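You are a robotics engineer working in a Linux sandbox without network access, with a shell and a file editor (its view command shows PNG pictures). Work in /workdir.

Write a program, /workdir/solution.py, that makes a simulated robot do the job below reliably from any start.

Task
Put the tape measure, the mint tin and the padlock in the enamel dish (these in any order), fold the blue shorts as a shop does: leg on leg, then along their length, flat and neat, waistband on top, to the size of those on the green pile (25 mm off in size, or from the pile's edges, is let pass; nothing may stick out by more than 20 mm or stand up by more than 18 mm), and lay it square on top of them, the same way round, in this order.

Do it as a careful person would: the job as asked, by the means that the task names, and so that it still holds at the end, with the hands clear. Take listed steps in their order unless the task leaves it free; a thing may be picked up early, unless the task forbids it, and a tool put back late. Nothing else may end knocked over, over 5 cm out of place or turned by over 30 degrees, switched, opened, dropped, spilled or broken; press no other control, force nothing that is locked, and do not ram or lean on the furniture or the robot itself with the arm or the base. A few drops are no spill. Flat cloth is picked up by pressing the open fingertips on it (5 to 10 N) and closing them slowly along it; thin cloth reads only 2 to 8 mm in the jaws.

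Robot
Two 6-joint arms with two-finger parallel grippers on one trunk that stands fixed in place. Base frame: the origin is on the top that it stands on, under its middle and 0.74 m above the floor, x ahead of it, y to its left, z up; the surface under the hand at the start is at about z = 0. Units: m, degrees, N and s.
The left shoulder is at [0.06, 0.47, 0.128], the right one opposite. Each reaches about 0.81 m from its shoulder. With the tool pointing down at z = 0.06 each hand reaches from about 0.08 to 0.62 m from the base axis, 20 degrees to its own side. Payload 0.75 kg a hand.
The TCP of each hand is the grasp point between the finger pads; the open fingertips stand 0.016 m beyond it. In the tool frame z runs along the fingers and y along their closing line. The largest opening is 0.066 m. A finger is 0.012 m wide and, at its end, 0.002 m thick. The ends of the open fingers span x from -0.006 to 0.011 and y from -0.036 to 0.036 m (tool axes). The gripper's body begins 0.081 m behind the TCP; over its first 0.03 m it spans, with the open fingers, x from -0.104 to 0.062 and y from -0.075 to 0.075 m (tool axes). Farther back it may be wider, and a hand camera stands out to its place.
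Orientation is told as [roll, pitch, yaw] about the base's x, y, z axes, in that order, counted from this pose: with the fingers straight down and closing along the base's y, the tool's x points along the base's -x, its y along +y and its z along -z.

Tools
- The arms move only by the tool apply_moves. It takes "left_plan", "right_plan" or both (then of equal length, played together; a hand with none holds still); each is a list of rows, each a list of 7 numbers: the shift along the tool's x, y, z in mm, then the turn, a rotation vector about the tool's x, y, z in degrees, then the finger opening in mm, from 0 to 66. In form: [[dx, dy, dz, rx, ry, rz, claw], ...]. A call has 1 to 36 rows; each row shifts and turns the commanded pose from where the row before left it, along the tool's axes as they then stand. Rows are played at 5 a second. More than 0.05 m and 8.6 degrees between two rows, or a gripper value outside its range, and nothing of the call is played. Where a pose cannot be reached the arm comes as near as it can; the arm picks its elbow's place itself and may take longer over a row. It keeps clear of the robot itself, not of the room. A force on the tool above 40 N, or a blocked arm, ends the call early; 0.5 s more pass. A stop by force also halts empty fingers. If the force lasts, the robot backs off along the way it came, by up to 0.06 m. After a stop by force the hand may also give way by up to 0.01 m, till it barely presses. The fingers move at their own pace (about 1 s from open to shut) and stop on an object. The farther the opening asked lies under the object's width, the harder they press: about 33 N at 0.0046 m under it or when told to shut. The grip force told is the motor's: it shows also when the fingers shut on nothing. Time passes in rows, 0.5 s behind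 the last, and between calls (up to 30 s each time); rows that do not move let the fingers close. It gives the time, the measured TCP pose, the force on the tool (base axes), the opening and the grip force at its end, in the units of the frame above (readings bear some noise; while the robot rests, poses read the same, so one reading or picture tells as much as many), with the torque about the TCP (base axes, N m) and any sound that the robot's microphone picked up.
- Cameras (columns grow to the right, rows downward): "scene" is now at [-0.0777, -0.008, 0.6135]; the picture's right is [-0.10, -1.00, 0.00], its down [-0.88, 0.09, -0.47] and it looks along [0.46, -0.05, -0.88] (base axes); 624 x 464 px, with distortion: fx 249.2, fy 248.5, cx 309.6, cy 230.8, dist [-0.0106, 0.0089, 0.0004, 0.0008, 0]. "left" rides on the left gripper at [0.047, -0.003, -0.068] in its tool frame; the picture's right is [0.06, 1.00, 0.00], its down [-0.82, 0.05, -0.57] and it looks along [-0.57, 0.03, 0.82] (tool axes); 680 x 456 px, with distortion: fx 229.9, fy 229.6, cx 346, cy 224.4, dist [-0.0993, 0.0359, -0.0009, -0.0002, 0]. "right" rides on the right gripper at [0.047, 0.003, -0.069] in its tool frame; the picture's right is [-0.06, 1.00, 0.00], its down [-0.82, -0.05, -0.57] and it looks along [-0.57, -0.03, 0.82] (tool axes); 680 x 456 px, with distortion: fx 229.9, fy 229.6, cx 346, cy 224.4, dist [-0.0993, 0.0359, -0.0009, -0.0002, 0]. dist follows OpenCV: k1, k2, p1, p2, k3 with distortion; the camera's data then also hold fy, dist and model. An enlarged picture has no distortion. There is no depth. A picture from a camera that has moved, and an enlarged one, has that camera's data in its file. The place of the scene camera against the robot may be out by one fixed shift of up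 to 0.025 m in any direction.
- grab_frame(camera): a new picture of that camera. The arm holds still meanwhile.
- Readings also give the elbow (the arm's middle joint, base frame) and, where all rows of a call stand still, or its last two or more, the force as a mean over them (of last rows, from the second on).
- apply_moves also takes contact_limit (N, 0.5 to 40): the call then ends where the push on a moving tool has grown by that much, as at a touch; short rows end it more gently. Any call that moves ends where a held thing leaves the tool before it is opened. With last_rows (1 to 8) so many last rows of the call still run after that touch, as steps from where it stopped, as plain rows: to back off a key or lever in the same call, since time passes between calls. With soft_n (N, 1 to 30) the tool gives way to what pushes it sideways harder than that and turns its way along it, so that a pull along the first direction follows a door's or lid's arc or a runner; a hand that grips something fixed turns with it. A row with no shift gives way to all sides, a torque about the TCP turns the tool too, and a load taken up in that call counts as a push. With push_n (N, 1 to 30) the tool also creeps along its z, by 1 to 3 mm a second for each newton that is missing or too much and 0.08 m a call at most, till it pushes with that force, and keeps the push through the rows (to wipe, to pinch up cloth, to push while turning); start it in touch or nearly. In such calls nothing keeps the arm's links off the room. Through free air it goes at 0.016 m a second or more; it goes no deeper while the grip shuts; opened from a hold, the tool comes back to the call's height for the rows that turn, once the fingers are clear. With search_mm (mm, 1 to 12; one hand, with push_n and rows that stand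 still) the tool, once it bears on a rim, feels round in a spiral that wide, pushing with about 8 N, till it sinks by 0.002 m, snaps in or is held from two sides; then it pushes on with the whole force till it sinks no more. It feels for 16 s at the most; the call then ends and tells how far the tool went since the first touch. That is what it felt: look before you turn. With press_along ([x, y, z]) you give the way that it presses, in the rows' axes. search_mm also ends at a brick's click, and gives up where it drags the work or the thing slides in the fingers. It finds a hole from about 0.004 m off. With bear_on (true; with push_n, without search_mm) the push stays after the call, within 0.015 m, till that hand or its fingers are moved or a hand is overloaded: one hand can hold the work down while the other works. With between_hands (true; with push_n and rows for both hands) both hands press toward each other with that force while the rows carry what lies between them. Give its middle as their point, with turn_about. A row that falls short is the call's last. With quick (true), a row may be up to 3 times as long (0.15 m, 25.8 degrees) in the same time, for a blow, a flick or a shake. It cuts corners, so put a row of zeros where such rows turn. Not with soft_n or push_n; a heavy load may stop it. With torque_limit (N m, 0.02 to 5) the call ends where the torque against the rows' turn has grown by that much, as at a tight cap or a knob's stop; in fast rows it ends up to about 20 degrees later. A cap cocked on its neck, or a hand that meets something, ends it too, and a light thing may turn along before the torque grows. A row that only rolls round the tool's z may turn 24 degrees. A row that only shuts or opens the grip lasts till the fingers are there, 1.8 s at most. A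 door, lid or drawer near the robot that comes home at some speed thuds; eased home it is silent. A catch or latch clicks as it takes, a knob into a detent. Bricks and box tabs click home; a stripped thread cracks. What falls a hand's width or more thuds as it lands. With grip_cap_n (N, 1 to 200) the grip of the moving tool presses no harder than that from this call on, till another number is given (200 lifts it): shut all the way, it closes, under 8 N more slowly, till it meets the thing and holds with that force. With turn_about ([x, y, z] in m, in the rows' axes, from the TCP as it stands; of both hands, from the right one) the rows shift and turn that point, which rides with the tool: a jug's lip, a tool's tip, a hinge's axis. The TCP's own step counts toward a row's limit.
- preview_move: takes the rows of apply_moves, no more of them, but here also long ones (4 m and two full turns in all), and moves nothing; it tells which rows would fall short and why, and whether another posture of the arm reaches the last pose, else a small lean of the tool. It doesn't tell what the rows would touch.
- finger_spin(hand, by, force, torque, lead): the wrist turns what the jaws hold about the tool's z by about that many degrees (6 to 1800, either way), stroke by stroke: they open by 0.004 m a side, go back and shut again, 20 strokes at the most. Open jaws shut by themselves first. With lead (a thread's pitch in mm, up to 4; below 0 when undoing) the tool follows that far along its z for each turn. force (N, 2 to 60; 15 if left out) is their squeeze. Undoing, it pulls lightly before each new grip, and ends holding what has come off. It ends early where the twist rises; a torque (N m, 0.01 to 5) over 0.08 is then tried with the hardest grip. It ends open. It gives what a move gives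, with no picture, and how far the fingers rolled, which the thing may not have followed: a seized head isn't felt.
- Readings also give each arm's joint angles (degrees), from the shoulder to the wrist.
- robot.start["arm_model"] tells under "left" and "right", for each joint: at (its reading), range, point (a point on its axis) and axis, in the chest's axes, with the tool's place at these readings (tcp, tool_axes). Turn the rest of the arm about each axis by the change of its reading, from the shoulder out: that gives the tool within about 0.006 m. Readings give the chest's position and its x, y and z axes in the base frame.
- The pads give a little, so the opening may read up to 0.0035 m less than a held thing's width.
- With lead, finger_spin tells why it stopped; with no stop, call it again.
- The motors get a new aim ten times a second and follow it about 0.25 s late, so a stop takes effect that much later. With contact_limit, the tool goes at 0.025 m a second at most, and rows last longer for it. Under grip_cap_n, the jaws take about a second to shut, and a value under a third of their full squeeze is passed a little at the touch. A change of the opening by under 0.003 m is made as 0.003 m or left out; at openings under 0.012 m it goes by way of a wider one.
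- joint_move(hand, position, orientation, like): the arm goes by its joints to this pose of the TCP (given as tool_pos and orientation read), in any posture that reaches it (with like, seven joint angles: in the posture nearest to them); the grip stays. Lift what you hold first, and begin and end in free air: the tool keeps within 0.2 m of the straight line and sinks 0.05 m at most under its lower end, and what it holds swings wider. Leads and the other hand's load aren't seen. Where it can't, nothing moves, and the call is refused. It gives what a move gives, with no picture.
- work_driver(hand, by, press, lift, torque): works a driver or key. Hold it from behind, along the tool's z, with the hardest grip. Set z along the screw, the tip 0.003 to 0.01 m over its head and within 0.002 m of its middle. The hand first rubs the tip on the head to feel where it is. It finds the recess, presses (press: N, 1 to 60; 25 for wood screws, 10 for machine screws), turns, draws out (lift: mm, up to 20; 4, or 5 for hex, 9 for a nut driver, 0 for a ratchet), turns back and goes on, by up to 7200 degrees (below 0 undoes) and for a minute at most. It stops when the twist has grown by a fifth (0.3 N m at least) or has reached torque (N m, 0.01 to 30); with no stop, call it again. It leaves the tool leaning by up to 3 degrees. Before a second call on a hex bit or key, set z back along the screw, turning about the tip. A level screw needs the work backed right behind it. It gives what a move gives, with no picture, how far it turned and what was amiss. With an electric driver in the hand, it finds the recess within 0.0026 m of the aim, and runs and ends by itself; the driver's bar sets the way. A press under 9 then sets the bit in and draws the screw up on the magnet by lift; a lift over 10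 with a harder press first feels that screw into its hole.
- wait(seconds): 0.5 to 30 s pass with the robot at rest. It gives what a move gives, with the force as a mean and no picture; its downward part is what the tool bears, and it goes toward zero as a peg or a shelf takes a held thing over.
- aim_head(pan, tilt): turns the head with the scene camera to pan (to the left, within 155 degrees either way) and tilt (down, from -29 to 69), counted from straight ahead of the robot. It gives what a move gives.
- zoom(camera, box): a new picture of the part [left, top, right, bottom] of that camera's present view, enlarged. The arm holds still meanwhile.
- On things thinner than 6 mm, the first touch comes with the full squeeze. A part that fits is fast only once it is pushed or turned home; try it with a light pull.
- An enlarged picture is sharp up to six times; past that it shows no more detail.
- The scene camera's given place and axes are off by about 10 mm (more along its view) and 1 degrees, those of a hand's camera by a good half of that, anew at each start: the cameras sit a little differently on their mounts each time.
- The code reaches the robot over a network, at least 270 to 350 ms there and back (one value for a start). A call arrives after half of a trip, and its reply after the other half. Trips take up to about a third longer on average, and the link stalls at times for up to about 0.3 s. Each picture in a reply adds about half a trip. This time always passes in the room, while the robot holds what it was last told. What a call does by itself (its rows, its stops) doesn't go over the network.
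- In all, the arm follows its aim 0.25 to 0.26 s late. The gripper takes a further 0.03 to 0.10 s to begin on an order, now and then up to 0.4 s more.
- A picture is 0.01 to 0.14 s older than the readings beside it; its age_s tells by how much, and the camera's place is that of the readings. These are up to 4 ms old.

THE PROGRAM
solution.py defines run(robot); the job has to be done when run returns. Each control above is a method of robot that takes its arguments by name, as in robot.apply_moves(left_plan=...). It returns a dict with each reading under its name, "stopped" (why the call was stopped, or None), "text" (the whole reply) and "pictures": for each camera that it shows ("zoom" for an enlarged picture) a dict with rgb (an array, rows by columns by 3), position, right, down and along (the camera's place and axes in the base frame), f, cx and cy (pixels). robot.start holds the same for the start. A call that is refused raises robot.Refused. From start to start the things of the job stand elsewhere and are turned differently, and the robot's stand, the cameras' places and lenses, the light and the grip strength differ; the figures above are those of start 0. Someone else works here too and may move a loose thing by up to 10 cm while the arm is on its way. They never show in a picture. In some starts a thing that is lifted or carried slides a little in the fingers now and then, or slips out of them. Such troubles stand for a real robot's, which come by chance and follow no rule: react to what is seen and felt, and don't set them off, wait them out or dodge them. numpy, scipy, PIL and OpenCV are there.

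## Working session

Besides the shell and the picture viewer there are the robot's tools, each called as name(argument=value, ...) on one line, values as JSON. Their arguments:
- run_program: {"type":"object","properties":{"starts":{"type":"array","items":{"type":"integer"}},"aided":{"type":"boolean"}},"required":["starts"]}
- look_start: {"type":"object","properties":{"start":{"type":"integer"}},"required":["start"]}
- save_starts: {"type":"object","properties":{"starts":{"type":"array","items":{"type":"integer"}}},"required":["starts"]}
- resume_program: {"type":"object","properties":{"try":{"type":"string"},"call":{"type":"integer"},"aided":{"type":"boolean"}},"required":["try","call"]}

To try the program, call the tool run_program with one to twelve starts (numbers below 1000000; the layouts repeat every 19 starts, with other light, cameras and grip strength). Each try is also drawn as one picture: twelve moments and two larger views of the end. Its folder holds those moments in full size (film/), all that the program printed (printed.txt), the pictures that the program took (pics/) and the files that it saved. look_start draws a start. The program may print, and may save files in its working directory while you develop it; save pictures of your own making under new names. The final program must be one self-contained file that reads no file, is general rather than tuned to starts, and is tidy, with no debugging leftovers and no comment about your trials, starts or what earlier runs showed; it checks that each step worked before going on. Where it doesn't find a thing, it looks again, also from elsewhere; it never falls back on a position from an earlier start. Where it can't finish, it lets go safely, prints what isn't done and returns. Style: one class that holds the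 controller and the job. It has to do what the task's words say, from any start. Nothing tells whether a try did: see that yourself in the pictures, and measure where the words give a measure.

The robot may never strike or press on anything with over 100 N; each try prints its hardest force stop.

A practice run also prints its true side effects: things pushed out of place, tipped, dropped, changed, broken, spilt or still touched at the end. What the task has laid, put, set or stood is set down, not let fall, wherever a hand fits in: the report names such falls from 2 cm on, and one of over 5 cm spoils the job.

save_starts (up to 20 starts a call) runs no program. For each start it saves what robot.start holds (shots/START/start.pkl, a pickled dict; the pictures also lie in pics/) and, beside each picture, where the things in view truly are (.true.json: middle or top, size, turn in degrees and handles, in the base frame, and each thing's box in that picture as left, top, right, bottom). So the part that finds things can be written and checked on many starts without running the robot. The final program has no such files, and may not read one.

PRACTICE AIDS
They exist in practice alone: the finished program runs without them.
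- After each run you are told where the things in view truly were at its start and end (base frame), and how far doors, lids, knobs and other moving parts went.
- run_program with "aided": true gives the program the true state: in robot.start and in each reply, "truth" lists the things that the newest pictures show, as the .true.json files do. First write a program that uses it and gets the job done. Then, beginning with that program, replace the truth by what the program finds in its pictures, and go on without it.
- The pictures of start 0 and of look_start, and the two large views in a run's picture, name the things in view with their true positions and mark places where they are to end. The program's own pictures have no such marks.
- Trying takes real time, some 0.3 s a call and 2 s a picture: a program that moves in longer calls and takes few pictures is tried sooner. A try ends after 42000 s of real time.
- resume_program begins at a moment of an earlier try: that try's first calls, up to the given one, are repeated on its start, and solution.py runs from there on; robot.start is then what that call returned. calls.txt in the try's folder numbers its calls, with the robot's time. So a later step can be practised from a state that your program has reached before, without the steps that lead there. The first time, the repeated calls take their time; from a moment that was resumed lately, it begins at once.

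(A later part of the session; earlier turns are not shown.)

```bash
cd /workdir && cat src/10_head.py src/20_ctrl.py
```

```text
"""Put three small things in the dish, then spread, fold and stack the blue shorts."""
from collections import namedtuple
from itertools import product

import cv2
import numpy as np
from scipy import ndimage
from scipy.optimize import least_squares
from scipy.spatial import cKDTree
from scipy.spatial.transform import Rotation as Rot

HANDS = ("left", "right")
SIDE = {"left": 1, "right": -1}
SHOULDER = {h: np.array([0.06, 0.47 * SIDE[h], 0.128]) for h in HANDS}
UPPER_ARM, FOREARM, WRIST, FARTHEST = 0.3058, 0.300, 0.200, 0.783
FINGERS_DOWN = np.diag([-1.0, 1.0, -1.0])
TIP = 0.016
UP = np.array([0.0, 0.0, 1.0])
ROW_S = 0.2
# The part of the table that the camera's own post hides.
POST = [(0.06, 0.05, 0), (0.06, -0.05, 0), (-0.14, -0.10, 0), (-0.14, 0.10, 0)]
REST_POSTURE = {"left": [-49, -20, 0, 110, 0, 92, -80], "right": [-11, -19, 0, 97, 0, 103, -42]}

# Colour, size (across the grip, along it, height) and corner radius.
DISH_SIZE, DISH_FLOOR = (0.160, 0.125, 0.025), 0.004
LOOKS = {
    "padlock": ("yellow", (0.036, 0.032, 0.016), 0.003),
    "mint tin": ("mint", (0.036, 0.058, 0.018), 0.005),
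    "tape measure": ("yellow", (0.046, 0.046, 0.020), 0.012),
    "dish": ("red", DISH_SIZE, 0.025),
}
# Places in the dish: along it, across it, and the direction of the grip.
SLOTS = {"padlock": (-0.016, -0.027, 90), "mint tin": (0.041, 0.0, 0), "tape measure": (-0.030, 0.024, 0)}

# Outlines of the shorts, counted from the middle of the waist: along the legs, and to the left.
LENGTH = 0.48
SIDE_SEAM = np.array([(0, 0.187), (0.045, 0.187), (0.085, 0.212), (0.16, 0.244), (0.22, 0.263),
                      (0.278, 0.278), (0.36, 0.293), (LENGTH, 0.308)])
INSEAM = np.array([(LENGTH, 0.05), (0.29, 0)])
LEG_ON_LEG = np.vstack([SIDE_SEAM, INSEAM, (0, 0)])
FLAT = np.vstack([LEG_ON_LEG[:-1], LEG_ON_LEG[-3::-1] * (1, -1)])
FOLDED_LENGTH = 0.278
FOLDED = np.array([(0, 0), (0, 0.193), (0.045, 0.193), (0.083, 0.212), (0.088, 0.315), (0.22, 0.298),
                   (FOLDED_LENGTH, 0.280), (FOLDED_LENGTH, 0)])
# Where the top layer's side seam is smoothed on the folded shorts, and where their fold is pressed.
HIP = [(0.115, 0.226), (0.19, 0.253), (0.035, 0.187)]
CREASE = [(0.228, 0.21), (0.228, 0.13), (0.225, 0.05)]
# The top of the pile, and the highest that flat shorts reach on it.
PILE_TOP, NEAT_TOP = 0.032, 0.070
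EDGE_STEP = 0.004
# Where the side seam is held for the first fold, and how far apart that is.
BELOW_WAIST, ABOVE_HEM, SEAM_SPAN = 0.026, 0.045, 0.422
# Where the second fold lies, counted from the waist.
FOLD_AT = 0.253
# How far beside an edge the outer finger comes down, and how little the inner one moves while they close.
MARGIN, INNER_TRAVEL = 0.015, 0.006
# The pile's middle, and how far from there its weight rests.
PILE_MIDDLE, PILE_SPREAD = np.array([0.133, 0.149]), 0.122
# The stretches of its right and left side that can be pushed, each with the bearing square to it.
PILE_SIDES = [((0.055, 0), (0.211, 0), 90), ((0.230, 0.297), (0.125, 0.310), -97)]
# Places of the pile: clear of the spread shorts, and within reach of both hands.
PILE_ASIDE, PILE_AT_HAND = (np.array([0.245, 0.430]), 0), (np.array([0.186, 0.198]), -10)
# The way of the second fold onto the pile, hems first: short of its end, and above the pile.
LANDING = [[(0.256, 0.29)], [(0.256, 0.22), (0.186, 0.15)], [(0.078, 0.09), (0.015, 0.045)]]
# How far each hand leans inward meanwhile, so that the pinched edge does not curl up.
FOLD_LEAN = {"left": 55, "right": 20}
# Where the hands end when they lay the shorts out.
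NEAR, WAIST_AT, SPREAD_LANE, FOLDING_LANE = 0.135, 0.122, 0.04, 0.09
# The way that the waist faces when the shorts are laid across the table.
ACROSS = -105
# The pull that stretches them, how fast each newton of it parts the hands, and the widest hold.
TENSION, CREEP, WIDEST = 7, 0.0056, 0.56

# So many two-handed rounds are tried before the shorts are shaken out by one hand, and so many steps in all.
PATIENCE, ROUNDS = 6, 45

# What the jaws read at the least on one layer of cloth, on a hem, on both legs and on the waistband's end.
ONE_LAYER, HEM, BOTH_LEGS, WAISTBAND = 0.0003, 0.0012, 0.0028, 0.0032

# Where to pinch, the hand's turn, its opening, the side of the fingers on which the cloth lies (0 for both),
# and how much cloth it has to catch.
Grip = namedtuple("Grip", "point yaw opening side least", defaults=[54, 0, ONE_LAYER])
# Where to push the pile, the bearing square to its side there, how far off that bearing, and how far.
Push = namedtuple("Push", "spot square skew length")


class Unfinished(Exception):
    """A step of the job cannot be completed."""


class Setback(Exception):
    """A move with the cloth went wrong, and it has to be looked at again."""


def unit(v):
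    v = np.asarray(v, float)
    return v / max(np.linalg.norm(v), 1e-12)


def heading(degrees):
    return np.array([np.cos(np.radians(degrees)), np.sin(np.radians(degrees))])


def bearing(v):
    return np.degrees(np.arctan2(v[1], v[0]))


def wrap(degrees, period=360):
    return (degrees + period / 2) % period - period / 2


def turned(points, degrees):
    c, s = heading(degrees)
    return np.asarray(points, float) @ np.array([[c, s], [-s, c]])


def at(xy, z):
    return np.array([xy[0], xy[1], z], float)


def tool_axes(yaw, lean=0.0, toward=0.0):
    """Fingers down and turned by yaw, then leaned so that they point toward a bearing."""
    axis = at(heading(toward - 90), 0)
    turn = Rot.from_rotvec(np.radians(lean) * axis) * Rot.from_euler("z", yaw, degrees=True)
    return turn.as_matrix() @ FINGERS_DOWN


def project(pic, points):
    local = (np.reshape(points, (-1, 3)) - pic["position"]) @ pic["axes"].T
    flat = local[:, :2] / np.maximum(local[:, 2:], 1e-3)
    r2 = np.minimum((flat ** 2).sum(1, keepdims=True), 9)
    return flat * (1 + pic["dist"][0] * r2 + pic["dist"][1] * r2 ** 2) * pic["focal"] + pic["centre"]


def on_plane(pic, pixels, z=0.0):
    """Where the rays through these pixels meet the level z."""
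    bent = flat = (np.reshape(pixels, (-1, 2)) - pic["centre"]) / pic["focal"]
    for _ in range(6):
        r2 = (flat ** 2).sum(1, keepdims=True)
        flat = bent / (1 + pic["dist"][0] * r2 + pic["dist"][1] * r2 ** 2)
    rays = np.c_[flat, np.ones(len(flat))] @ pic["axes"]
    return (pic["position"] + rays * ((z - pic["position"][2]) / rays[:, 2])[:, None])[:, :2]


def colour_mask(rgb, colour):
    """Pixels of a colour, in a picture that is balanced so that the table is white."""
    r, g, b = np.moveaxis(rgb + 0.02, -1, 0)
    rules = {
        "blue": lambda: (b > 1.33 * r) & (b > 1.12 * g),
        "pale blue": lambda: (b > 1.14 * r) & (b > 1.08 * g) & (g - r < 0.92 * (b - g)) & (b > 0.2),
        "red": lambda: (r > 1.7 * g) & (g < 1.45 * b),
        "yellow": lambda: (r > 1.9 * b) & (g > 1.5 * b) & (r > g),
        "mint": lambda: (g > 1.35 * r) & (g > 0.97 * b) & (b > r),
        "olive": lambda: (g > 1.15 * b) & (g > 0.96 * r) & (r > 1.05 * b),
    }
    return cv2.morphologyEx(rules[colour]().astype(np.uint8), cv2.MORPH_OPEN, np.ones((3, 3)))


def outlines(mask):
    """Outer contours of a mask, the largest first."""
    found = cv2.findContours(mask, cv2.RETR_EXTERNAL, cv2.CHAIN_APPROX_NONE)[0]
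    return [c[:, 0] for c in sorted(found, key=cv2.contourArea, reverse=True) if len(c) > 12]


def area(points):
    return cv2.contourArea(np.float32(points))


def centroid(outline):
    moments = cv2.moments(np.float32(outline) * 1000)
    return np.array([moments["m10"], moments["m01"]]) / max(moments["m00"], 1) / 1000


def depth_in(outline, point):
    """How far a point lies inside an outline; negative outside it."""
    return cv2.pointPolygonTest(np.float32(outline), (float(point[0]), float(point[1])), True)


def distance(a, b):
    return np.linalg.norm(np.subtract(a, b), axis=-1)


def placed(points, place):
    """Points of a thing's own frame in the base frame; place is its origin and turn."""
    return place[0] + turned(points, place[1])


def within(points, place):
    return turned(np.subtract(points, place[0]), -place[1])


def resampled(outline):
    """An outline as evenly spaced points, counterclockwise."""
    closed = np.vstack([outline, outline[:1]])
    run = np.r_[0, np.cumsum(distance(closed[1:], closed[:-1]))]
    points = np.array([np.interp(np.arange(0, run[-1], EDGE_STEP), run, c) for c in closed.T]).T
    return points if cv2.contourArea(np.float32(points), True) > 0 else points[::-1]


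def inward(edge, span):
    """For each point of an edge, the direction into the shape."""
    chord = np.roll(edge, -span, 0) - np.roll(edge, span, 0)
    return turned(chord / np.maximum(distance(chord, 0), 1e-9)[:, None], 90)


def fit_shape(edge, shape):
    """The place of a shape that suits an edge best, and the widest gaps that remain."""
    model = resampled(shape)
    model_tree, edge_tree = cKDTree(model), cKDTree(edge)
    fits = []
    for yaw in (-30, 0, 30):
        place = centroid(edge) - turned(centroid(model), yaw), yaw
        for _ in range(16):
            (out, nearest), (back, seen) = model_tree.query(within(edge, place)), edge_tree.query(placed(model, place))
            gaps, own, real = np.r_[out, back], np.r_[model[nearest], model], np.r_[edge, edge[seen]]
            weight = 1 / (0.005 + gaps)
            own_mean, real_mean = weight @ own / weight.sum(), weight @ real / weight.sum()
            m = (own - own_mean).T * weight @ (real - real_mean)
            yaw = bearing((m[0, 0] + m[1, 1], m[0, 1] - m[1, 0]))
            place = real_mean - turned(own_mean, yaw), yaw
        fits.append((gaps.mean(), place, np.percentile(gaps, 97)))
    return min(fits, key=lambda fit: fit[0])[1:]


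def pushed(place, push, part=1):
    """The place of the pile after a part of a push, which takes it along an arc."""
    length, way = part * push.length, push.square + push.skew
    turn = np.degrees(length * (push.spot - PILE_MIDDLE) @ heading(way - 90) / PILE_SPREAD ** 2)
    middle = PILE_MIDDLE + length * np.sinc(turn / 360) * heading(way + turn / 2)
    return placed(middle - turned(PILE_MIDDLE, turn), place), place[1] + turn


def centred(place):
    """A place of the pile as the x and y of its middle, and its turn."""
    return np.r_[placed(PILE_MIDDLE, place), place[1]]


def mismatch(place, goal, tolerance):
    """How far apart two places of the pile are, in tolerances of x, y and turn."""
    return np.linalg.norm((centred(place) - centred(goal)) / tolerance)

class Job:
    """The controller of both arms and the job that it does."""

    def __init__(self, robot):
        self.robot = robot
        self.reading = robot.start
        self.aim = {h: self.pose(h) for h in HANDS}
        self.claw = {h: 1000 * self.width(h) for h in HANDS}
        self.camera_error = np.zeros(6)
        self.overview = None
        self.far_edge = None
        self.dish = None
        self.filling = {}
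        self.pile = None
        self.home = None
        self.last_hold = None
        self.laid = []
        self.patience = PATIENCE
        self.setbacks = 0
        self.front_mark = 0.013
        self.allowance = 0.0
        self.chance = np.random.default_rng(0)

    # ---- Arms ----

    def pose(self, hand):
        turn = Rot.from_euler("xyz", self.reading[hand + "_orientation"], degrees=True)
        return np.array(self.reading[hand + "_tool_pos"]), turn.as_matrix() @ FINGERS_DOWN

    def width(self, hand):
        return self.reading[hand + "_grip_width"]

    @staticmethod
    def outward(hand, point):
        return bearing(np.asarray(point)[:2] - SHOULDER[hand][:2])

    def natural(self, hand, point, lean=0.0):
        out = self.outward(hand, point)
        return tool_axes(out, lean, out)

    @staticmethod
    def joints(hand, point, axes):
        """Joint angles in radians, counted from the arm stretched straight up."""
        wrist = point - WRIST * axes[:, 2] - SHOULDER[hand]
        span = np.clip(np.linalg.norm(wrist), 0.05, UPPER_ARM + FOREARM - 1e-6)
        elbow = np.pi - np.arccos((UPPER_ARM ** 2 + FOREARM ** 2 - span ** 2) / (2 * UPPER_ARM * FOREARM))
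        lift = np.arctan2(np.hypot(*wrist[:2]), wrist[2]) - np.arcsin(FOREARM * np.sin(elbow) / span)
        swing = np.arctan2(wrist[1], wrist[0])
        m = Rot.from_euler("ZY", [swing, lift + elbow]).as_matrix().T @ axes
        return np.array([swing, lift, elbow, np.arctan2(m[1, 2], m[0, 2]),
                         np.arccos(np.clip(m[2, 2], -1, 1)), np.arctan2(m[2, 1], -m[2, 0])])

    @staticmethod
    def slack(hand, point, axes):
        """How much farther the arm could stretch in this pose."""
        return UPPER_ARM + FOREARM - 0.010 - np.linalg.norm(point - WRIST * axes[:, 2] - SHOULDER[hand])

    @staticmethod
    def pitched(yaw, pitch, roll=0.0):
        return tool_axes(yaw, pitch, yaw) @ Rot.from_euler("x", roll, degrees=True).as_matrix()

    def lean_to_reach(self, hand, point, yaw, most_pitch):
        """The least pitch about the closing line, and roll across it, that reach a point."""
        leans = sorted(((pitch, roll) for pitch in range(-most_pitch, most_pitch + 1, 4) for roll in range(-20, 21, 2)),
                       key=lambda lean: abs(lean[0]) + 6 * abs(lean[1]))
        return next((lean for lean in leans if self.slack(hand, point, self.pitched(yaw, *lean)) > 0), None)

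    def play(self, paths, **options):
        """Send paths of (point, axes, claw) as rows; False if the robot stopped them."""
        for first in range(0, len(next(iter(paths.values()))), 36):
            plans = {}
            for hand, path in paths.items():
                plans[hand + "_plan"] = rows = []
                for point, axes, claw in path[first:first + 36]:
                    last, last_axes = self.aim[hand]
                    turn = Rot.from_matrix(last_axes.T @ axes).as_rotvec(degrees=True)
                    row = [*(1000 * (point - last) @ last_axes), *turn, np.clip(claw, 0, 66)]
                    rows.append([float(v) for v in row])
                    self.aim[hand], self.claw[hand] = (point, axes), claw
            self.reading = self.robot.apply_moves(**plans, **options)
            if self.reading["stopped"] or "out of reach" in self.reading["text"]:
                for hand in paths:
                    self.aim[hand] = self.pose(hand)
                return False
        return True

    def move(self, *legs, **options):
        """Go through legs of {hand: (point, axes, claw)}, where None keeps a value.

        A leg may also give its "speed" and its least number of "rows".
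        """
        hands = [h for h in HANDS if any(h in leg for leg in legs)]
        state = {h: (*self.aim[h], self.claw[h]) for h in hands}
        paths = {h: [] for h in hands}
        for leg in legs:
            goal = {h: [old if new is None else np.asarray(new, float)
                        for old, new in zip(state[h], leg.get(h, [None] * 3))] for h in hands}
            turn = {h: Rot.from_matrix(goal[h][1] @ state[h][1].T).as_rotvec() for h in hands}
            rows = leg.get("rows", 1)
            for h in hands:
                rows = max(rows, np.linalg.norm(goal[h][0] - state[h][0]) / (leg.get("speed", 0.2) * ROW_S),
                           np.degrees(np.linalg.norm(turn[h])) / 7)
            for t in np.linspace(0, 1, int(np.ceil(rows)) + 1)[1:]:
                for h in hands:
                    point, axes, claw = state[h]
                    point, axes = point + t * (goal[h][0] - point), Rot.from_rotvec(t * turn[h]).as_matrix() @ axes
                    point = point + min(self.slack(h, point, axes), 0) * unit(point - WRIST * axes[:, 2] - SHOULDER[h])
                    paths[h].append((point, axes, claw + t * (goal[h][2] - claw)))
            state = goal
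        return self.play(paths, **options)

    def step(self, hand, point=None, axes=None, claw=None, **leg):
        return self.move({hand: (point, axes, claw), **leg})

    def rest_pose(self, hand):
        point = np.array([0.22, 0.66, 0.24] if hand == "left" else [0.30, -0.52, 0.30])
        return point, tool_axes(-30 * SIDE[hand])

    def leaving(self, hands):
        """The legs in which the hands let go of any cloth and rise."""
        loosen = {h: (None, None, 36) for h in hands if self.claw[h] == 0}
        rise = {h: (at(self.aim[h][0], max(self.aim[h][0][2], 0.13)), None, None) for h in hands}
        return [loosen, rise] if loosen else [rise]

    def park(self, *hands):
        """Raise the hands and take them out of the scene camera's view of the table."""
        self.move(*self.leaving(hands))
        for hand in hands:
            point, axes = self.rest_pose(hand)
            turn = Rot.from_matrix(axes @ FINGERS_DOWN).as_euler("xyz", degrees=True)
            try:
                self.reading = self.robot.joint_move(hand=hand, position=point.tolist(), orientation=turn.tolist(),
                                                     like=REST_POSTURE[hand])
                self.aim[hand] = self.pose(hand) if self.reading["stopped"] else (point, axes)
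            except self.robot.Refused:
                self.step(hand, point, axes)

    # ---- Cameras ----

    def picture(self, raw, scene=True):
        """A picture with its camera model, corrected by the calibration."""
        error = self.camera_error if scene else np.zeros(6)
        axes = np.array([raw["right"], raw["down"], raw["along"]], float)
        return {"raw": raw, "position": raw["position"] + error[:3],
                "axes": Rot.from_rotvec(error[3:]).apply(axes),
                "focal": np.array([raw["f"], raw.get("fy", raw["f"])]),
                "centre": np.array([raw["cx"], raw["cy"]]), "dist": raw.get("dist", np.zeros(5))}

    def balanced(self, pic):
        """Add the picture's colours, scaled so that the table in it is white."""
        rgb = cv2.GaussianBlur(pic["raw"]["rgb"].astype(np.float32), (0, 0), 0.8)
        sample = rgb[::3, ::3].reshape(-1, 3)
        least = sample.min(1)
        pale = (least > 0.7 * np.percentile(least, 97)) & (sample.max(1) < 250)
        pic["rgb"] = rgb / np.maximum(np.median(sample[pale] if pale.any() else sample, axis=0), 1)
        return pic

    def frame(self, camera):
        raw = self.robot.grab_frame(camera=camera)["pictures"][camera]
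        return self.balanced(self.picture(raw, camera == "scene"))

    def enlarged(self, camera, view, points):
        """An enlarged picture of the part of a camera's view that holds these points."""
        pixels = project(view, points)
        size = np.array(view["raw"]["rgb"].shape[1::-1])
        low = np.clip(pixels.min(0), 0, size - 40)
        high = np.clip(pixels.max(0), low + 40, size)
        reply = self.robot.zoom(camera=camera, box=[int(v) for v in (*low, *high)])
        return self.balanced(self.picture(reply["pictures"]["zoom"], camera == "scene"))

    def look(self, centre, half_x, half_y):
        """An enlarged scene picture of the level rectangle around a point."""
        corners = [np.add(centre, (a * half_x, b * half_y, 0)) for a in (-1, 1) for b in (-1, 1)]
        return self.enlarged("scene", self.overview, corners)

    def sight_fingertip(self, hand):
        """The picture, place and pixel of the shut fingers' outermost corner, if it shows clearly."""
        point, axes = self.pose(hand)
        pic = self.look(point, 0.10, 0.11)
        bright = pic["rgb"].max(2)
        dark = (bright < 1.5 * np.percentile(bright, 12)).astype(np.uint8)
        shapes = outlines(cv2.morphologyEx(dark, cv2.MORPH_OPEN, np.ones((3, 3))))
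        if not shapes:
            return None
        corners = np.array([point + axes @ (x, y, TIP) for x in (-0.006, 0.006) for y in (-0.002, 0.002)])
        pixels = project(pic, corners)
        along = unit(pixels.mean(0) - project(pic, point)[0])
        scale = pic["focal"][0] / np.linalg.norm(point - pic["position"])
        edge = shapes[0][np.linalg.norm(shapes[0] - pixels.mean(0), axis=1) < 0.06 * scale]
        if not len(edge):
            return None
        reach = edge @ along
        pixel = edge[reach > reach.max() - 0.0007 * scale].mean(0)
        ring = pixel + 0.010 * scale * np.array([heading(a) for a in range(0, 360, 6)])
        around = ndimage.map_coordinates(bright, ring.T[::-1], order=1, mode="nearest")
        if not 0.08 < np.mean(around < 1.8 * np.percentile(bright, 12)) < 0.36:
            return None
        return pic["raw"], corners[np.argmax(pixels @ along)], pixel

    def calibrate(self):
        """Find where the scene camera truly is, from the fingertips at known places."""
        self.reading = self.robot.aim_head(pan=5, tilt=52)
        self.overview = self.frame("scene")
        spots = [(0.45, 0.16, 0.125, 0), (0.50, 0.42, 0.09, 0), (0.33, 0.36, 0.11, 0), (0.12, 0.17, 0.125, 38),
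                 (0.40, 0.25, 0.15, 0), (0.42, 0.48, 0.12, 0), (0.14, 0.24, 0.14, 30)]
        sightings = []

        def misses(error):
            self.camera_error = error
            seen = [on_plane(self.picture(raw), pixel, p[2])[0] - p[:2] for raw, p, pixel in sightings]
            return np.r_[np.ravel(seen) / 0.003, error / 0.015]

        for count, (x, y, z, lean) in enumerate(spots, 1):
            places = {h: np.array([x, y * SIDE[h], z]) for h in HANDS}
            self.move({h: (p, self.natural(h, p, lean), 0) for h, p in places.items()})
            sightings += filter(None, [self.sight_fingertip(h) for h in HANDS])
            if count >= 4:
                fit = least_squares(misses, np.zeros(6), loss="soft_l1")
                agreeing = np.sum(np.linalg.norm(misses(fit.x)[:-6].reshape(-1, 2), axis=1) < 2.5)
                if agreeing >= 7:
                    break
        if agreeing < 4:
            raise Unfinished("the scene camera could not be calibrated")
        self.park(*HANDS)
        self.overview = self.frame("scene")
        self.far_edge = self.find_far_edge()

    def find_far_edge(self):
        xs, ys = np.arange(0.45, 0.85, 0.002), np.arange(-0.45, 0.6, 0.02)
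        pixels = project(self.overview, [(x, y, 0) for x in xs for y in ys])
        pale = ndimage.map_coordinates(self.overview["rgb"].min(2), pixels.T[::-1], order=1, mode="nearest")
        profile = np.percentile(pale.reshape(len(xs), -1), 70, axis=1)
        return xs[np.argmin(np.gradient(ndimage.gaussian_filter1d(profile, 2)))]
```

```bash
cd /workdir && cat src/30_things.py src/90_run.py
```

```text
    # ---- The small things ----

    @staticmethod
    def fit_box(pic, outline, size, radius, floor=0.0):
        """Middle, turn and misfit of the lying rounded box whose silhouette has this outline."""
        angles = np.arange(0, 360, 7.5)
        ways = heading(angles).T
        reach = np.minimum(*[(on_plane(pic, outline, floor + z) @ ways.T).max(0)
                             for z in (0.002, size[2] - 0.001)])
        fits = []
        for yaw in range(0, 180, 2):
            model = np.abs(heading(angles - yaw)).T @ (np.array(size[:2]) / 2 - radius) + radius
            middle = 2 * (reach - model) @ ways / len(ways)
            rest = reach - model - ways @ middle
            fits.append((np.hypot(rest.std(), 0.5 * rest.mean()), yaw, middle))
        misfit, yaw, middle = min(fits, key=lambda fit: fit[0])
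        return middle, yaw, misfit

    @staticmethod
    def shackle_turn(pic, middle, yaw):
        """The padlock's turn, such that its shackle points a quarter turn further on."""
        patch = [(a, b) for a in np.linspace(-0.012, 0.012, 13) for b in np.linspace(0.026, 0.042, 9)]
        colour = pic["rgb"].max(2) - pic["rgb"].min(2)
        detail = ndimage.gaussian_gradient_magnitude(pic["rgb"][..., 1], 1.0)
        detail[ndimage.maximum_filter(colour, 7) > 0.25] = 0

        def steel(turn):
            pixels = project(pic, [at(p, 0.008) for p in middle + turned(patch, turn)])
            return np.median(ndimage.map_coordinates(detail, pixels.T[::-1], order=1))

        return max((yaw + quarter for quarter in range(0, 360, 90)), key=steel)

    @staticmethod
    def inset(points, dish):
        """How far inside the dish's rim these points lie."""
        return (np.array(DISH_SIZE[:2]) / 2 - np.abs(turned(points - dish[0], -dish[1]))).min(-1)

    def boxes(self, pic, name, dish):
        """Matches for a thing outside the dish, the best first."""
        colour, size, radius = LOOKS[name]
        mask = colour_mask(pic["rgb"], colour)
        fits = []
        for outline in outlines(mask)[:30]:
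            middle, yaw, misfit = self.fit_box(pic, outline, size, radius)
            inside = cv2.fillPoly(np.zeros_like(mask), [cv2.convexHull(outline)], 1) > 0
            labelled = mask[inside].mean() < 0.84
            if (0 < middle[0] < self.far_edge and abs(middle[1]) < 0.6 and misfit < 0.2 * size[0]
                    and (colour != "yellow" or labelled == (name == "tape measure"))
                    and (dish is None or self.inset(middle, dish) < 0.014)):
                fits.append((middle, yaw, misfit / size[0]))
        return sorted(fits, key=lambda fit: fit[2])

    def locate(self, name, dish=None):
        """Search the table for a thing and measure its middle and turn in a close picture."""
        for attempt, (side, tolerance) in enumerate([(-0.28, 0.06), (-0.28, 0.2), (0.2, 0.2)]):
            if attempt == 1:
                self.step("right", (0.20, -0.58, 0.36))
            for rough, _, _ in self.boxes(self.look((0.38, side, 0), 0.30, 0.32), name, dish)[:2]:
                pic = self.look(at(rough, 0), 0.12, 0.12)
                for middle, yaw, misfit in self.boxes(pic, name, dish)[:1]:
                    if misfit < tolerance:
                        return middle, self.shackle_turn(pic, middle, yaw) if name == "padlock" else yaw
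        for point in [(0.50, -0.35, 0.18), (0.50, -0.15, 0.18), (0.32, -0.18, 0.18), (0.34, -0.47, 0.18)]:
            self.step("right", point, self.natural("right", point, 5))
            pic = self.frame("right")
            for middle, yaw, _ in self.boxes(pic, name, dish)[:1]:
                return middle, self.shackle_turn(pic, middle, yaw) if name == "padlock" else yaw
        raise Unfinished(f"the {name} was not found")

    def inspect_dish(self, last_yaw):
        """The dish's middle and turn, and the area that each colour covers in it."""
        middle, yaw = self.locate("dish")
        dish = middle, last_yaw + wrap(yaw - last_yaw, 180)
        pic = self.look(at(middle, 0), 0.12, 0.12)
        covered = {}
        for colour in ("yellow", "mint"):
            shapes = [on_plane(pic, outline, 0.015) for outline in outlines(colour_mask(pic["rgb"], colour))]
            covered[colour] = sum(area(s) for s in shapes if self.inset(s.mean(0), dish) > 0.014)
        return dish, covered

    def still_below(self, name, middle):
        """Whether the right hand's camera sees the thing where it was measured."""
        pic = self.frame("right")
        colour, size, radius = LOOKS[name]
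        places = [self.fit_box(pic, outline, size, radius)[0]
                  for outline in outlines(colour_mask(pic["rgb"], colour))[:3]]
        return any(np.linalg.norm(place - middle) < 0.025 for place in places)

    def centre_over(self, hand, point):
        """Take out the sideways error that the joints' friction leaves; gives the shift."""
        shift = at(point - self.pose(hand)[0], 0)
        self.step(hand, self.aim[hand][0] + shift)
        return at(self.aim[hand][0] - point, 0)

    def plan_grip(self, name, middle, yaw, dish, slot, slot_yaw):
        """The tool's axes for taking a thing and for setting it down."""
        out, slot_out = self.outward("right", middle), self.outward("right", slot)
        choices = []
        for extra in range(0, 360, 90 if name == "tape measure" else 180):
            take = out + wrap(yaw + 90 + extra - out)
            lean = self.lean_to_reach("right", at(middle, 0.055), take, 20)
            if lean is None:
                continue
            fingers = middle + np.outer([-0.036, 0.036], heading(take + 90))
            cost = 1e4 * max(0, 0.012 + self.inset(fingers, dish).max()) + 10 * abs(lean[1])
            for flip in [extra] if name == "padlock" else [0, 180]:
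                put = slot_out + wrap(slot_yaw + 90 + flip - slot_out)
                choices.append((cost + max(abs(take - out), abs(put - slot_out)), take, put, *lean))
        if not choices:
            raise Unfinished(f"the {name} is out of reach")
        return min(choices)[1:]

    def carry_to_dish(self, name, middle, yaw, dish):
        """One try at moving a thing to its place in the dish."""
        hand = "right"
        along, across, slot_yaw = SLOTS[name]
        slot = dish[0] + turned((along, across), dish[1])
        take, put, pitch, roll = self.plan_grip(name, middle, yaw, dish, slot, dish[1] + slot_yaw)
        opening = min(66, 1000 * LOOKS[name][1][0] + 22)
        grip = TIP + 0.003 + opening / 2000 * abs(np.sin(np.radians(roll)))
        high = grip + 0.040
        out = self.outward(hand, middle)
        taking = self.pitched(take, pitch, roll)
        nearer = -heading(out) * max(0.05 - self.slack(hand, at(middle, 0.055), taking), 0)
        self.move({hand: (at(middle + 1.5 * nearer, 0.14), self.pitched((out + take) / 2, 0), opening)},
                  {hand: (at(middle + 0.5 * nearer, 0.10), taking, None)},
                  {hand: (at(middle, 0.055), None, None)})
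        shift = self.centre_over(hand, at(middle, 0))
        if not self.still_below(name, middle):
            return
        if not self.step(hand, at(middle, grip) + shift, speed=0.06) or self.pose(hand)[0][2] > grip + 0.011:
            return
        self.step(hand, claw=0, rows=4)
        if self.width(hand) < 0.012:
            self.step(hand, claw=opening)
            return
        if self.move({hand: (at(middle + 0.1 * nearer, high + 0.012), None, None), "speed": 0.1},
                     {hand: (at((middle + slot) / 2, high + 0.004), self.pitched((take + put) / 2, pitch), None)},
                     {hand: (at(slot, high), self.pitched(put, pitch), None), "speed": 0.12}):
            shift = self.centre_over(hand, at(slot, 0))
            if self.width(hand) > 0.012:
                self.step(hand, at(slot, grip + DISH_FLOOR - 0.001) + shift, speed=0.06)
        self.step(hand, claw=1000 * self.width(hand) + 8, rows=2)

    def fill_dish(self):
        """Move each thing, again if need be, until it shows in the dish."""
        dish, covered = self.inspect_dish(0)
        for name in SLOTS:
            colour, size, _ = LOOKS[name]
            enough = covered[colour] + 0.6 * size[0] * size[1]
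            for _ in range(6):
                self.carry_to_dish(name, *self.locate(name, dish), dish)
                self.park("right")
                dish, covered = self.inspect_dish(dish[1])
                if covered[colour] > enough:
                    break
            else:
                raise Unfinished(f"the {name} could not be put in the dish")
        self.dish, self.filling = dish, covered

    def check_dish(self):
        covered = self.inspect_dish(self.dish[1])[1]
        if any(covered[colour] < 0.75 * full for colour, full in self.filling.items()):
            raise Unfinished("one of the things has left the dish")


def run(robot):
    Job(robot).run()
```

```bash
cd /workdir && sed -n 1,380p src/40_cloth.py
```

```text
    # ---- Handling cloth ----

    def holds(self, hand, least=ONE_LAYER):
        return self.claw[hand] == 0 and self.width(hand) > least

    def tip(self, hand):
        point, axes = self.aim[hand]
        return point + TIP * axes[:, 2]

    def felt_tip(self, hand):
        point, axes = self.pose(hand)
        return point + TIP * axes[:, 2]

    def floor(self, point):
        """The height of what the cloth lies on at a point."""
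        return PILE_TOP if depth_in(placed(FOLDED, self.pile), point) > -0.008 else 0.0

    @staticmethod
    def past_post(hand, point):
        """Whether an arm gets past the camera's post to a point."""
        across = -SIDE[hand] * point[1]
        return point[0] > max(0.08 + 0.28 * across, 0.03 + 0.7 * across) and distance(point, 0) > 0.11

    def can_pinch(self, hand, point):
        """Whether a point is within reach, on the table and clear of the dish and the robot."""
        return (distance(point, SHOULDER[hand][:2]) < 0.74 and 0.05 < point[0] < self.far_edge - 0.02
                and min(distance(point, SHOULDER[h][:2]) for h in HANDS) > 0.15
                and self.past_post(hand, point) and self.inset(point, self.dish) < -0.03)

    def bend(self, hand, point, axes):
        """How far the wrist is bent downward, in radians."""
        twist, bend = self.joints(hand, point, axes)[3:5]
        return bend * np.cos(twist)

    def strain(self, hand, point, axes):
        """Zero if the arm reaches a pose with its wrist neither straight enough to flip nor at its stop."""
        swing, _, _, twist, bend, _ = self.joints(hand, point, axes)
        sidelong = abs(wrap(np.degrees(swing) - self.outward(hand, point))) / 60
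        stretched = 40 * (0.002 - self.slack(hand, point, axes))
        return max(0, stretched, 0.3 - bend * np.cos(twist), bend - 2.05, sidelong - 1)

    def reaching(self, hand, tip, axes, lean=0):
        """The pose with the fingertips at a point, leaned outward from these axes as nearly as wanted."""
        out = self.outward(hand, tip)
        tip = tip - max(distance(tip[:2], SHOULDER[hand][:2]) - FARTHEST, 0) * at(heading(out), 0)
        leans = sorted(range(0, 126, 3), key=lambda a: abs(a - lean))
        turns = [tool_axes(0, a, out) @ FINGERS_DOWN @ axes for a in leans]
        poses = [(tip - TIP * turn[:, 2], turn) for turn in turns]
        return min(poses, key=lambda pose: (self.bend(hand, *pose) < 0.13, self.strain(hand, *pose)))

    def level_pinch(self, hand, tip, yaw, pitch=0, roll=0):
        """The pose nearest to this yaw and pitch that puts both fingertips down about a point."""
        out = self.outward(hand, tip)
        for turn in out + np.linspace(1, 0, 16) * np.clip(wrap(yaw - out), -135, 135):
            for slant in sorted(range(0, 49, 3), key=lambda a: abs(a - pitch)):
                axes = self.pitched(turn, slant, roll * (1 - slant / 48))
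                if not self.strain(hand, tip - TIP * axes[:, 2], axes):
                    return tip - TIP * axes[:, 2], axes
        return self.reaching(hand, tip, tool_axes(out), 48)

    def yaw(self, hand):
        """The turn of a hand about the vertical, apart from its lean."""
        quaternion = Rot.from_matrix(self.aim[hand][1] @ FINGERS_DOWN).as_quat()
        return wrap(2 * bearing(quaternion[[3, 2]]))

    @staticmethod
    def lean_apart(tips):
        """The lean that keeps the grippers' bodies clear of each other."""
        return min(220 * (0.32 - distance(*tips)), 39) if len(tips) == 2 else 0

    def holding_at(self, stop):
        """The leg that takes the hands to {hand: (fingertip point, yaw)}."""
        lean = self.lean_apart([tip for tip, _ in stop.values()])
        return {h: (*self.reaching(h, np.array(tip), tool_axes(yaw), lean), None) for h, (tip, yaw) in stop.items()}

    def carry(self, *legs, speed=0.22, **options):
        """Move with the cloth in hand, and make sure that it still is."""
        hands = [h for h in HANDS if h in legs[-1]]
        self.move(*[leg | {"speed": speed} for leg in legs], **options)
        if not all(self.holds(h) for h in hands):
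            raise Setback("the cloth slipped")
        if any(distance(self.aim[h][0], legs[-1][h][0]) > 0.03 for h in hands):
            raise Setback(self.reading["stopped"] or "an arm fell short")

    def follow_push(self, hand, way):
        """Bring the aim up to date after the hand has crept along a direction."""
        point = self.pose(hand)[0]
        lead = self.aim[hand][0] - point
        self.aim[hand] = (point + np.clip(lead + (0.004 - lead @ way) * way, -0.011, 0.011), self.aim[hand][1])

    def edge_grip(self, hand, point, deep, depth, yaw, least=ONE_LAYER):
        """A grip that takes in an edge to a depth; deep is the bearing into the cloth."""
        yaw, opening = yaw + wrap(deep + 90 - yaw, 180), MARGIN + depth + INNER_TRAVEL
        middle = point + (opening / 2 - MARGIN) * heading(deep)
        return Grip(middle, yaw, 1000 * opening, np.sign(wrap(deep - yaw)), least)

    def pinch(self, grips, thickness=0.004, pitch=0):
        """Press the open fingertips on the cloth at {hand: grip} and shut them."""
        poses = {}
        for hand, (point, yaw, _, side, _) in grips.items():
            tip = at(point - 0.002 * heading(self.outward(hand, point)), self.floor(point) + thickness)
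            poses[hand] = self.level_pinch(hand, tip, yaw, pitch, -7 * side)
        above = {h: (point + 0.05 * UP - 0.034 * axes[:, 2], axes, grips[h].opening)
                 for h, (point, axes) in poses.items()}
        down = {h: (point, None, None) for h, (point, _) in poses.items()}
        if not self.move(*self.leaving(grips), above | {"speed": 0.24}, down | {"speed": 0.14}):
            raise Setback("the way to the cloth was blocked")
        press = unit(sum(-UP @ axes for _, axes in poses.values()))
        together = all(-UP @ axes @ press > 0.96 for _, axes in poses.values())
        for hands in [list(grips)] if together else [[h] for h in grips]:
            press = unit(sum(-UP @ poses[h][1] for h in hands))
            shift = {h: np.sign(grips[h].side) * (grips[h].opening / 2000 - INNER_TRAVEL) for h in hands}
            shut = {h: (poses[h][0] + shift[h] * at(poses[h][1][:, 1], 0), None, 0) for h in hands}
            if self.move({h: (None, None, None) for h in hands} | {"rows": 2},
                         shut | {"rows": 3 if grips[hands[0]].side else 1}, push_n=7, press_along=press.tolist()):
                for hand in hands:
                    self.follow_push(hand, poses[hand][1] @ press)
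            else:
                self.move({h: (None, None, 0) for h in hands})

    def take(self, grips, edge, **how):
        """Pinch the cloth; a hand that catches too little tries again, wider and farther inside the outline."""
        steps = 0.006 * heading(np.arange(0, 360, 15)).T
        for _ in range(3):
            self.pinch(grips, **how)
            # The jaws tell the layers apart only once they are off the table.
            counted = [h for h in grips if grips[h].least > ONE_LAYER and self.holds(h)]
            if counted:
                self.move({h: (self.aim[h][0] + 0.045 * UP, None, None) for h in counted} | {"speed": 0.08})
            grips = {h: grip._replace(point=max(grip.point + steps, key=lambda p: depth_in(edge, p)),
                                      opening=min(grip.opening + 12, 66), side=1.5 * grip.side, least=0.88 * grip.least)
                     for h, grip in grips.items() if not self.holds(h, grip.least)}
            if not grips:
                return
        self.park(*HANDS)
        raise Setback("the fingers caught too little cloth")

    def settle(self, tips, speed=0.08):
        """Take the fingertips to {hand: point}, aiming off by as much as they trail now."""
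        goals = {h: tip + self.aim[h][0] - self.pose(h)[0] for h, tip in tips.items()}
        self.move({h: (*self.reaching(h, goal, self.aim[h][1]), None) for h, goal in goals.items()} | {"speed": speed})

    def stroke_out(self, tips, ways):
        """Let go of the cloth at {hand: point} and stroke its edge out along {hand: bearing}."""
        self.move({h: (None, None, 16) for h in tips})
        self.settle({h: tip + at(0.048 * heading(ways[h]), 0) for h, tip in tips.items()})

    def release(self, tips, ways):
        self.settle(tips)
        self.stroke_out(tips, ways)

    def let_go(self):
        """Clear the hands away; cloth that may hang from one is first laid between the dish and the pile."""
        spreading = self.last_hold != "side"
        holding = [h for h in HANDS
                   if self.holds(h) and (self.tip(h)[2] > 0.14 or spreading and self.tip(h)[0] > 0.3)][:1]
        self.park(*[h for h in HANDS if h not in holding])
        for hand in holding:
            route = [(0.37, 0.06, 0.65), (0.43, 0.0, 0.42), (0.38, 0.0, 0.24), (0.20, 0.04, 0.04)]
            stops = [(at(self.tip(hand), max(self.tip(hand)[2], 0.4)), self.yaw(hand))]
            stops += [((x, y * SIDE[hand] - 0.01, z), -70 * SIDE[hand]) for x, y, z in route]
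            self.move(*[self.holding_at({hand: stop}) for stop in stops])
            self.last_hold, self.laid, self.patience = "any", [], PATIENCE
            self.park(hand)

    # ---- Seeing cloth ----

    def edge_in(self, pic, whole=False):
        """The outline of the largest blue patch, or of all, taken to lie on the table and over the pile."""
        edges, pile = [], placed(FOLDED, self.pile)
        mask = cv2.fillPoly(colour_mask(pic["rgb"], "blue"), [np.int32(project(pic, POST))], 0)
        for shape in outlines(mask)[:3 if whole else 1]:
            points = on_plane(pic, shape, 0.005)
            for z in np.linspace(0, PILE_TOP, 7)[1:]:
                raised = on_plane(pic, shape, z + 0.005)
                borne = np.array([depth_in(pile, p) > 1.3 * (z - PILE_TOP) - 0.015 for p in raised])
                points[borne] = raised[borne]
            if area(shape) > 400:
                edges.append(resampled(ndimage.gaussian_filter1d(points, 1.2, axis=0, mode="wrap")))
        return np.vstack(edges) if edges else None

    def survey(self, whole=False):
        """The outline of the blue shorts."""
        for _ in range(2):
            edge = self.edge_in(self.frame("scene"), whole)
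            if edge is not None:
                low, high = edge.min(0) - 0.04, edge.max(0) + 0.04
                middle = (low + high) / 2
                edge = self.edge_in(self.look(at(middle, self.floor(middle)), *(high - low) / 2), whole)
            if edge is not None:
                return edge
            self.let_go()
        raise Unfinished("the blue shorts were not found")

    def find_pile(self):
        """Find the pile; while the shorts hide its shape, it keeps its last place."""
        self.pile = (self.pile_in(self.look((0.37, 0.44, 0), 0.25, 0.39)) or self.pile_in(self.frame("scene"))
                     or self.pile)
        if self.pile is None:
            raise Unfinished("the green pile was not found")

    def pile_in(self, pic):
        """The place of the pile in a picture: bare, partly covered, or with the folded shorts on it."""
        table = [(0.08, 0, 0), (self.far_edge + 0.05, 0, 0), (self.far_edge + 0.05, 0.86, 0), (0.08, 0.86, 0)]
        table = cv2.fillPoly(np.zeros(pic["rgb"].shape[:2], np.uint8), [np.int32(project(pic, table))], 1)
        olive, blue = (colour_mask(pic["rgb"], colour) & table for colour in ("olive", "blue"))
        views = [(olive, cv2.dilate(blue, np.ones((13, 13))), PILE_TOP - 0.008, 0.3)]
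        if self.pile:
            views.append((olive | blue, 0 * blue, PILE_TOP + 0.016, 0.85))
        for mask, hidden, top, least in views:
            for shape in outlines(cv2.morphologyEx(mask, cv2.MORPH_CLOSE, np.ones((7, 7))))[:1]:
                if least < area(on_plane(pic, shape, top)) / area(FOLDED) < 1.3:
                    place, misfit = self.fit_pile(pic, shape, hidden, top)
                    if misfit < 0.012:
                        return place
        return None

    def fit_pile(self, pic, shape, hidden, top):
        """The place of the pile that suits the rims of its silhouette, as far as they show, and the misfit."""
        ways, outline = heading(np.arange(0, 360, 10)), on_plane(pic, shape, top / 2)
        columns, rows = shape[(outline @ ways).argmax(0)].T
        ways = ways[:, hidden[rows, columns] == 0]
        if ways.shape[1] < 15:
            return None, np.inf
        reach = np.minimum(*[(on_plane(pic, shape, z) @ ways).max(0) for z in (0, top)]) + 0.006
        fits = [least_squares(lambda p: (placed(FOLDED, (p[:2], p[2])) @ ways).max(0) - reach, [*origin, yaw],
                              loss="soft_l1", f_scale=0.003, x_scale=[0.01, 0.01, 3])
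                for origin, yaw in filter(None, (self.pile, fit_shape(resampled(outline), FOLDED)[0]))]
        best = min(fits, key=lambda fit: fit.cost)
        return (best.x[:2], best.x[2]), abs(best.fun).mean()

    @staticmethod
    def stitching(pic, edge, deep):
        """How clearly the waistband's two rows of stitches run beside each point of an edge."""
        shade = np.log(cv2.GaussianBlur(pic["raw"]["rgb"].astype(np.float32).mean(2), (0, 0), 0.9) + 5)
        strip = np.array([[(a, b) for b in np.arange(-0.021, 0.022, 0.0015)] for a in np.arange(0, 0.070, 0.001)])
        best = np.zeros(len(edge))
        for turn in (-14, -7, 0, 7, 14):
            across = turned(deep, turn)
            grid = edge[:, None, None] + np.einsum("abk,nkj->nabj", strip, np.stack([across, turned(across, 90)], 1))
            pixels = project(pic, np.insert(grid, 2, 0.005, axis=3))
            tone = ndimage.map_coordinates(shade, pixels.T[::-1], order=1, mode="nearest").reshape(grid.shape[:3])
            tone = ndimage.uniform_filter1d(tone, 5, axis=2)
            before, after = np.roll(tone, 3, 1), np.roll(tone, -3, 1)
            groove = np.clip(np.minimum(before, after) - tone, -0.01, 0.04)
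            groove[ndimage.maximum_filter1d(abs(before - after), 7, axis=1) > 0.22] = -0.01
            line = ndimage.maximum_filter1d(groove, 3, axis=1).mean(2)
            line -= np.maximum(np.median(line[:, 8:64], axis=1), 0)[:, None]
            second = ndimage.maximum_filter1d(line, 13, axis=1)
            best = np.maximum(best, np.minimum(line[:, 9:26], second[:, 39:56]).max(1))
        return best

    def stitching_along(self, edge):
        """Look closely for stitches along all of an edge."""
        score, deep, unseen = np.zeros(len(edge)), inward(edge, 5), np.ones(len(edge), bool)
        while unseen.sum() > 12:
            rest = edge[unseen]
            first = rest[np.argmax(rest[:, 1])]
            part = unseen & (abs(edge - first) < (0.26, 0.26)).all(1)
            covered = np.vstack([edge[part], edge[part] + 0.06 * deep[part]])
            low, high = covered.min(0) - 0.02, covered.max(0) + 0.02
            score[part] = self.stitching(self.look(at((low + high) / 2, 0), *(high - low) / 2), edge[part], deep[part])
            unseen &= ~part
        return score

    def find_waistband(self, edge):
        """The two ends of the straight stretch of the outline along which the waistband runs."""
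        size = len(edge)
        total = np.cumsum(np.tile(np.minimum(self.stitching_along(edge), 0.016) - 0.007, 2))
        merit, first, count = max((total[i + n] - total[i], i, n) for i in range(size) for n in range(10, 100))
        if merit < 0.15:
            return None
        edge = np.roll(edge, size // 2 - first - count // 2, 0)
        seed = edge[size // 2 - count // 2:][:count]
        own = within(edge, (seed.mean(0), bearing(seed[count // 2:].mean(0) - seed[:count // 2].mean(0))))
        stretches = ndimage.label(abs(own[:, 1]) < 0.04)[0]
        straight = stretches == stretches[size // 2]
        return [edge[straight][np.argmax(own[straight] @ (end, -1))] for end in (-1, 1)]

    def front_sign(self, edge, place):
        """How clearly the spread shorts show their front, whose waistband lies short of the back's."""
        own = within(edge, place)
        middle = edge[(own[:, 0] < 0.1) & (abs(own[:, 1]) < 0.09)]
        if not len(middle):
            return np.inf
        deep = np.tile(heading(place[1]), (len(middle), 1))
        pic = self.look(at(placed((0.08, 0), place), 0), 0.16, 0.22)
        return max(np.median(self.stitching(pic, middle + short * deep, deep))
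                   for short in np.arange(0.014, 0.05, 0.008))

    # ---- Spreading ----

    def abreast(self, x, z, span, lane=SPREAD_LANE):
        return self.holding_at({h: ((x, lane + SIDE[h] * span / 2, z), -90 * SIDE[h]) for h in HANDS})

    def span(self):
        return distance(*map(self.tip, HANDS))

    def stretch(self, *legs):
        """Carry the cloth while the hands creep apart until it is taut."""
        turns = [(h, leg[h][1]) for leg in legs for h in HANDS]
        apart = unit(sum(SIDE[h] * axes[1] for h, axes in turns))
        self.carry(*legs, push_n=TENSION, press_along=apart.tolist())
        for hand in HANDS:
            self.follow_push(hand, self.aim[hand][1] @ apart)

    def hang(self):
        """Raise both hands and part them until the cloth is taut; gives how far it hangs down."""
        x, z = 0.40, 0.52
        rise = {h: (at(self.tip(h), 0.14), self.yaw(h)) for h in HANDS}
        self.carry(self.holding_at(rise), self.abreast(x, z, self.span()))
        for gain in (0.055, 0.10, 0.14, 0.14):
            before = self.span()
            gain = min(gain, WIDEST - before)
            if gain > 0.03:
                self.stretch(self.abreast(x, z, before) | {"rows": gain / (CREEP * TENSION * ROW_S)})
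            if self.span() < before + 0.75 * gain:
                break
        pic, drops = self.frame("scene"), np.arange(0, LENGTH - 0.012, 0.005)
        across = SPREAD_LANE + np.linspace(-0.4, 0.4, 21) * self.span()
        pixels = project(pic, [(x, y, z - drop) for y in across for drop in drops])
        blue = ndimage.map_coordinates(colour_mask(pic["rgb"], "blue"), pixels.T[::-1], order=0)
        return drops[blue.reshape(len(across), -1).any(0)].max(initial=0.2)

    def lay_out(self, drop):
        """Sweep the hanging cloth onto the table, drawing it toward the robot."""
        span, near = self.span(), np.clip(0.54 - drop, NEAR, 0.18)
        far = min(0.61, near + drop + 0.16)
        route = [(far, drop + 0.03), (far - 0.05, drop - 0.01), (far - 0.13, drop - 0.04), (near + 0.09, 0.10)]
        lane, last_span = max(SPREAD_LANE, self.side_lane() + span / 2), min(span, 0.52)
        self.carry(*[self.abreast(x, z, span, lane) for x, z in route],
                   self.abreast(near, 0.015, last_span, min(lane, 0.30 - last_span / 2)))

    def lay_across(self):
        """Lay the shorts with the waist to the right, so that the hands take it the other way round next."""
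        route = [((0.46, 0.26), 0.50, 45), ((0.45, 0.25), 0.42, 40), ((0.39, 0.10), 0.22, 10),
                 ((0.345, -0.07), 0.04, ACROSS + 90)]
        half = self.span() / 2
        self.carry(*[self.holding_at({"left": (at(middle + half * heading(line), z), -135),
                                      "right": (at(middle - half * heading(line), z), line)})
                     for middle, z, line in route])

    def lay_flat(self):
        """Lower the shorts by the waist behind the table and draw them over its edge, which opens the legs."""
        span, lane, edge = self.span(), FOLDING_LANE, self.far_edge
        self.carry(self.abreast(0.68, 0.50, span - 0.02, 0), self.abreast(edge + 0.10, 0.30, span - 0.02, 0),
                   self.abreast(edge + 0.06, 0.07, span - 0.01, lane))
        route = [(edge - 0.05, 0.04), (edge - 0.16, 0.10), (0.32, 0.18)]
        self.stretch(*[self.abreast(x, z, span, lane) for x, z in route])
        span, near = self.span(), WAIST_AT + 0.03
        self.carry(self.abreast(near + 0.08, 0.11, span, lane), self.abreast(near, 0.025, span - 0.012, lane))
        self.release({h: at(self.tip(h), 0.008) for h in HANDS}, {h: 165 * SIDE[h] for h in HANDS})
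        # A finger may have got inside the waistband, which drops off it only when slack.
        self.step("left", self.aim["left"][0] + (0, -0.05, 0.07))

    def share_out(self, points):
        """Two points as a grip for each hand, facing each other; None if the hands cannot take them."""
        for left, right in sorted([points, points[::-1]], key=lambda pair: pair[1][1]):
            if self.can_pinch("left", left) and self.can_pinch("right", right) and unit(left - right)[1] > -0.3:
                return {"left": Grip(left, bearing(right - left)), "right": Grip(right, bearing(left - right))}
        return None

    def end_grips(self, ends):
        """Grips across both ends of a run of the outline, or as near to them as the hands reach."""
        along, length = bearing(ends[1] - ends[0]), distance(*ends)
        for first, last in sorted(product(np.arange(0.02, 0.2, 0.03), repeat=2), key=sum):
            grips = self.share_out(placed([(first, 0), (length - last, 0)], (ends[0], along)))
            if grips and length - first - last > 0.11:
                return {h: self.edge_grip(h, grip.point, along + 90, 0.028, grip.yaw) for h, grip in grips.items()}
        return None

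    def corner_grips(self, edge):
        """Grips on the two far corners if they lie abreast, as the ends of a creased waistband do."""
        corners = np.array([edge[np.argmax(edge @ heading(turn))] - 0.04 * heading(turn) for turn in (25, -25)])
        along, across = abs(corners[0] - corners[1])
        return along < 0.06 and across > 0.145 and self.share_out(corners)

    def times_held(self, point):
        """In how many rounds in a row the part of the cloth that lies at a point has been held."""
        gap, times = min([(distance(point, spot), times) for spot, times in self.laid], default=(0, 0))
```

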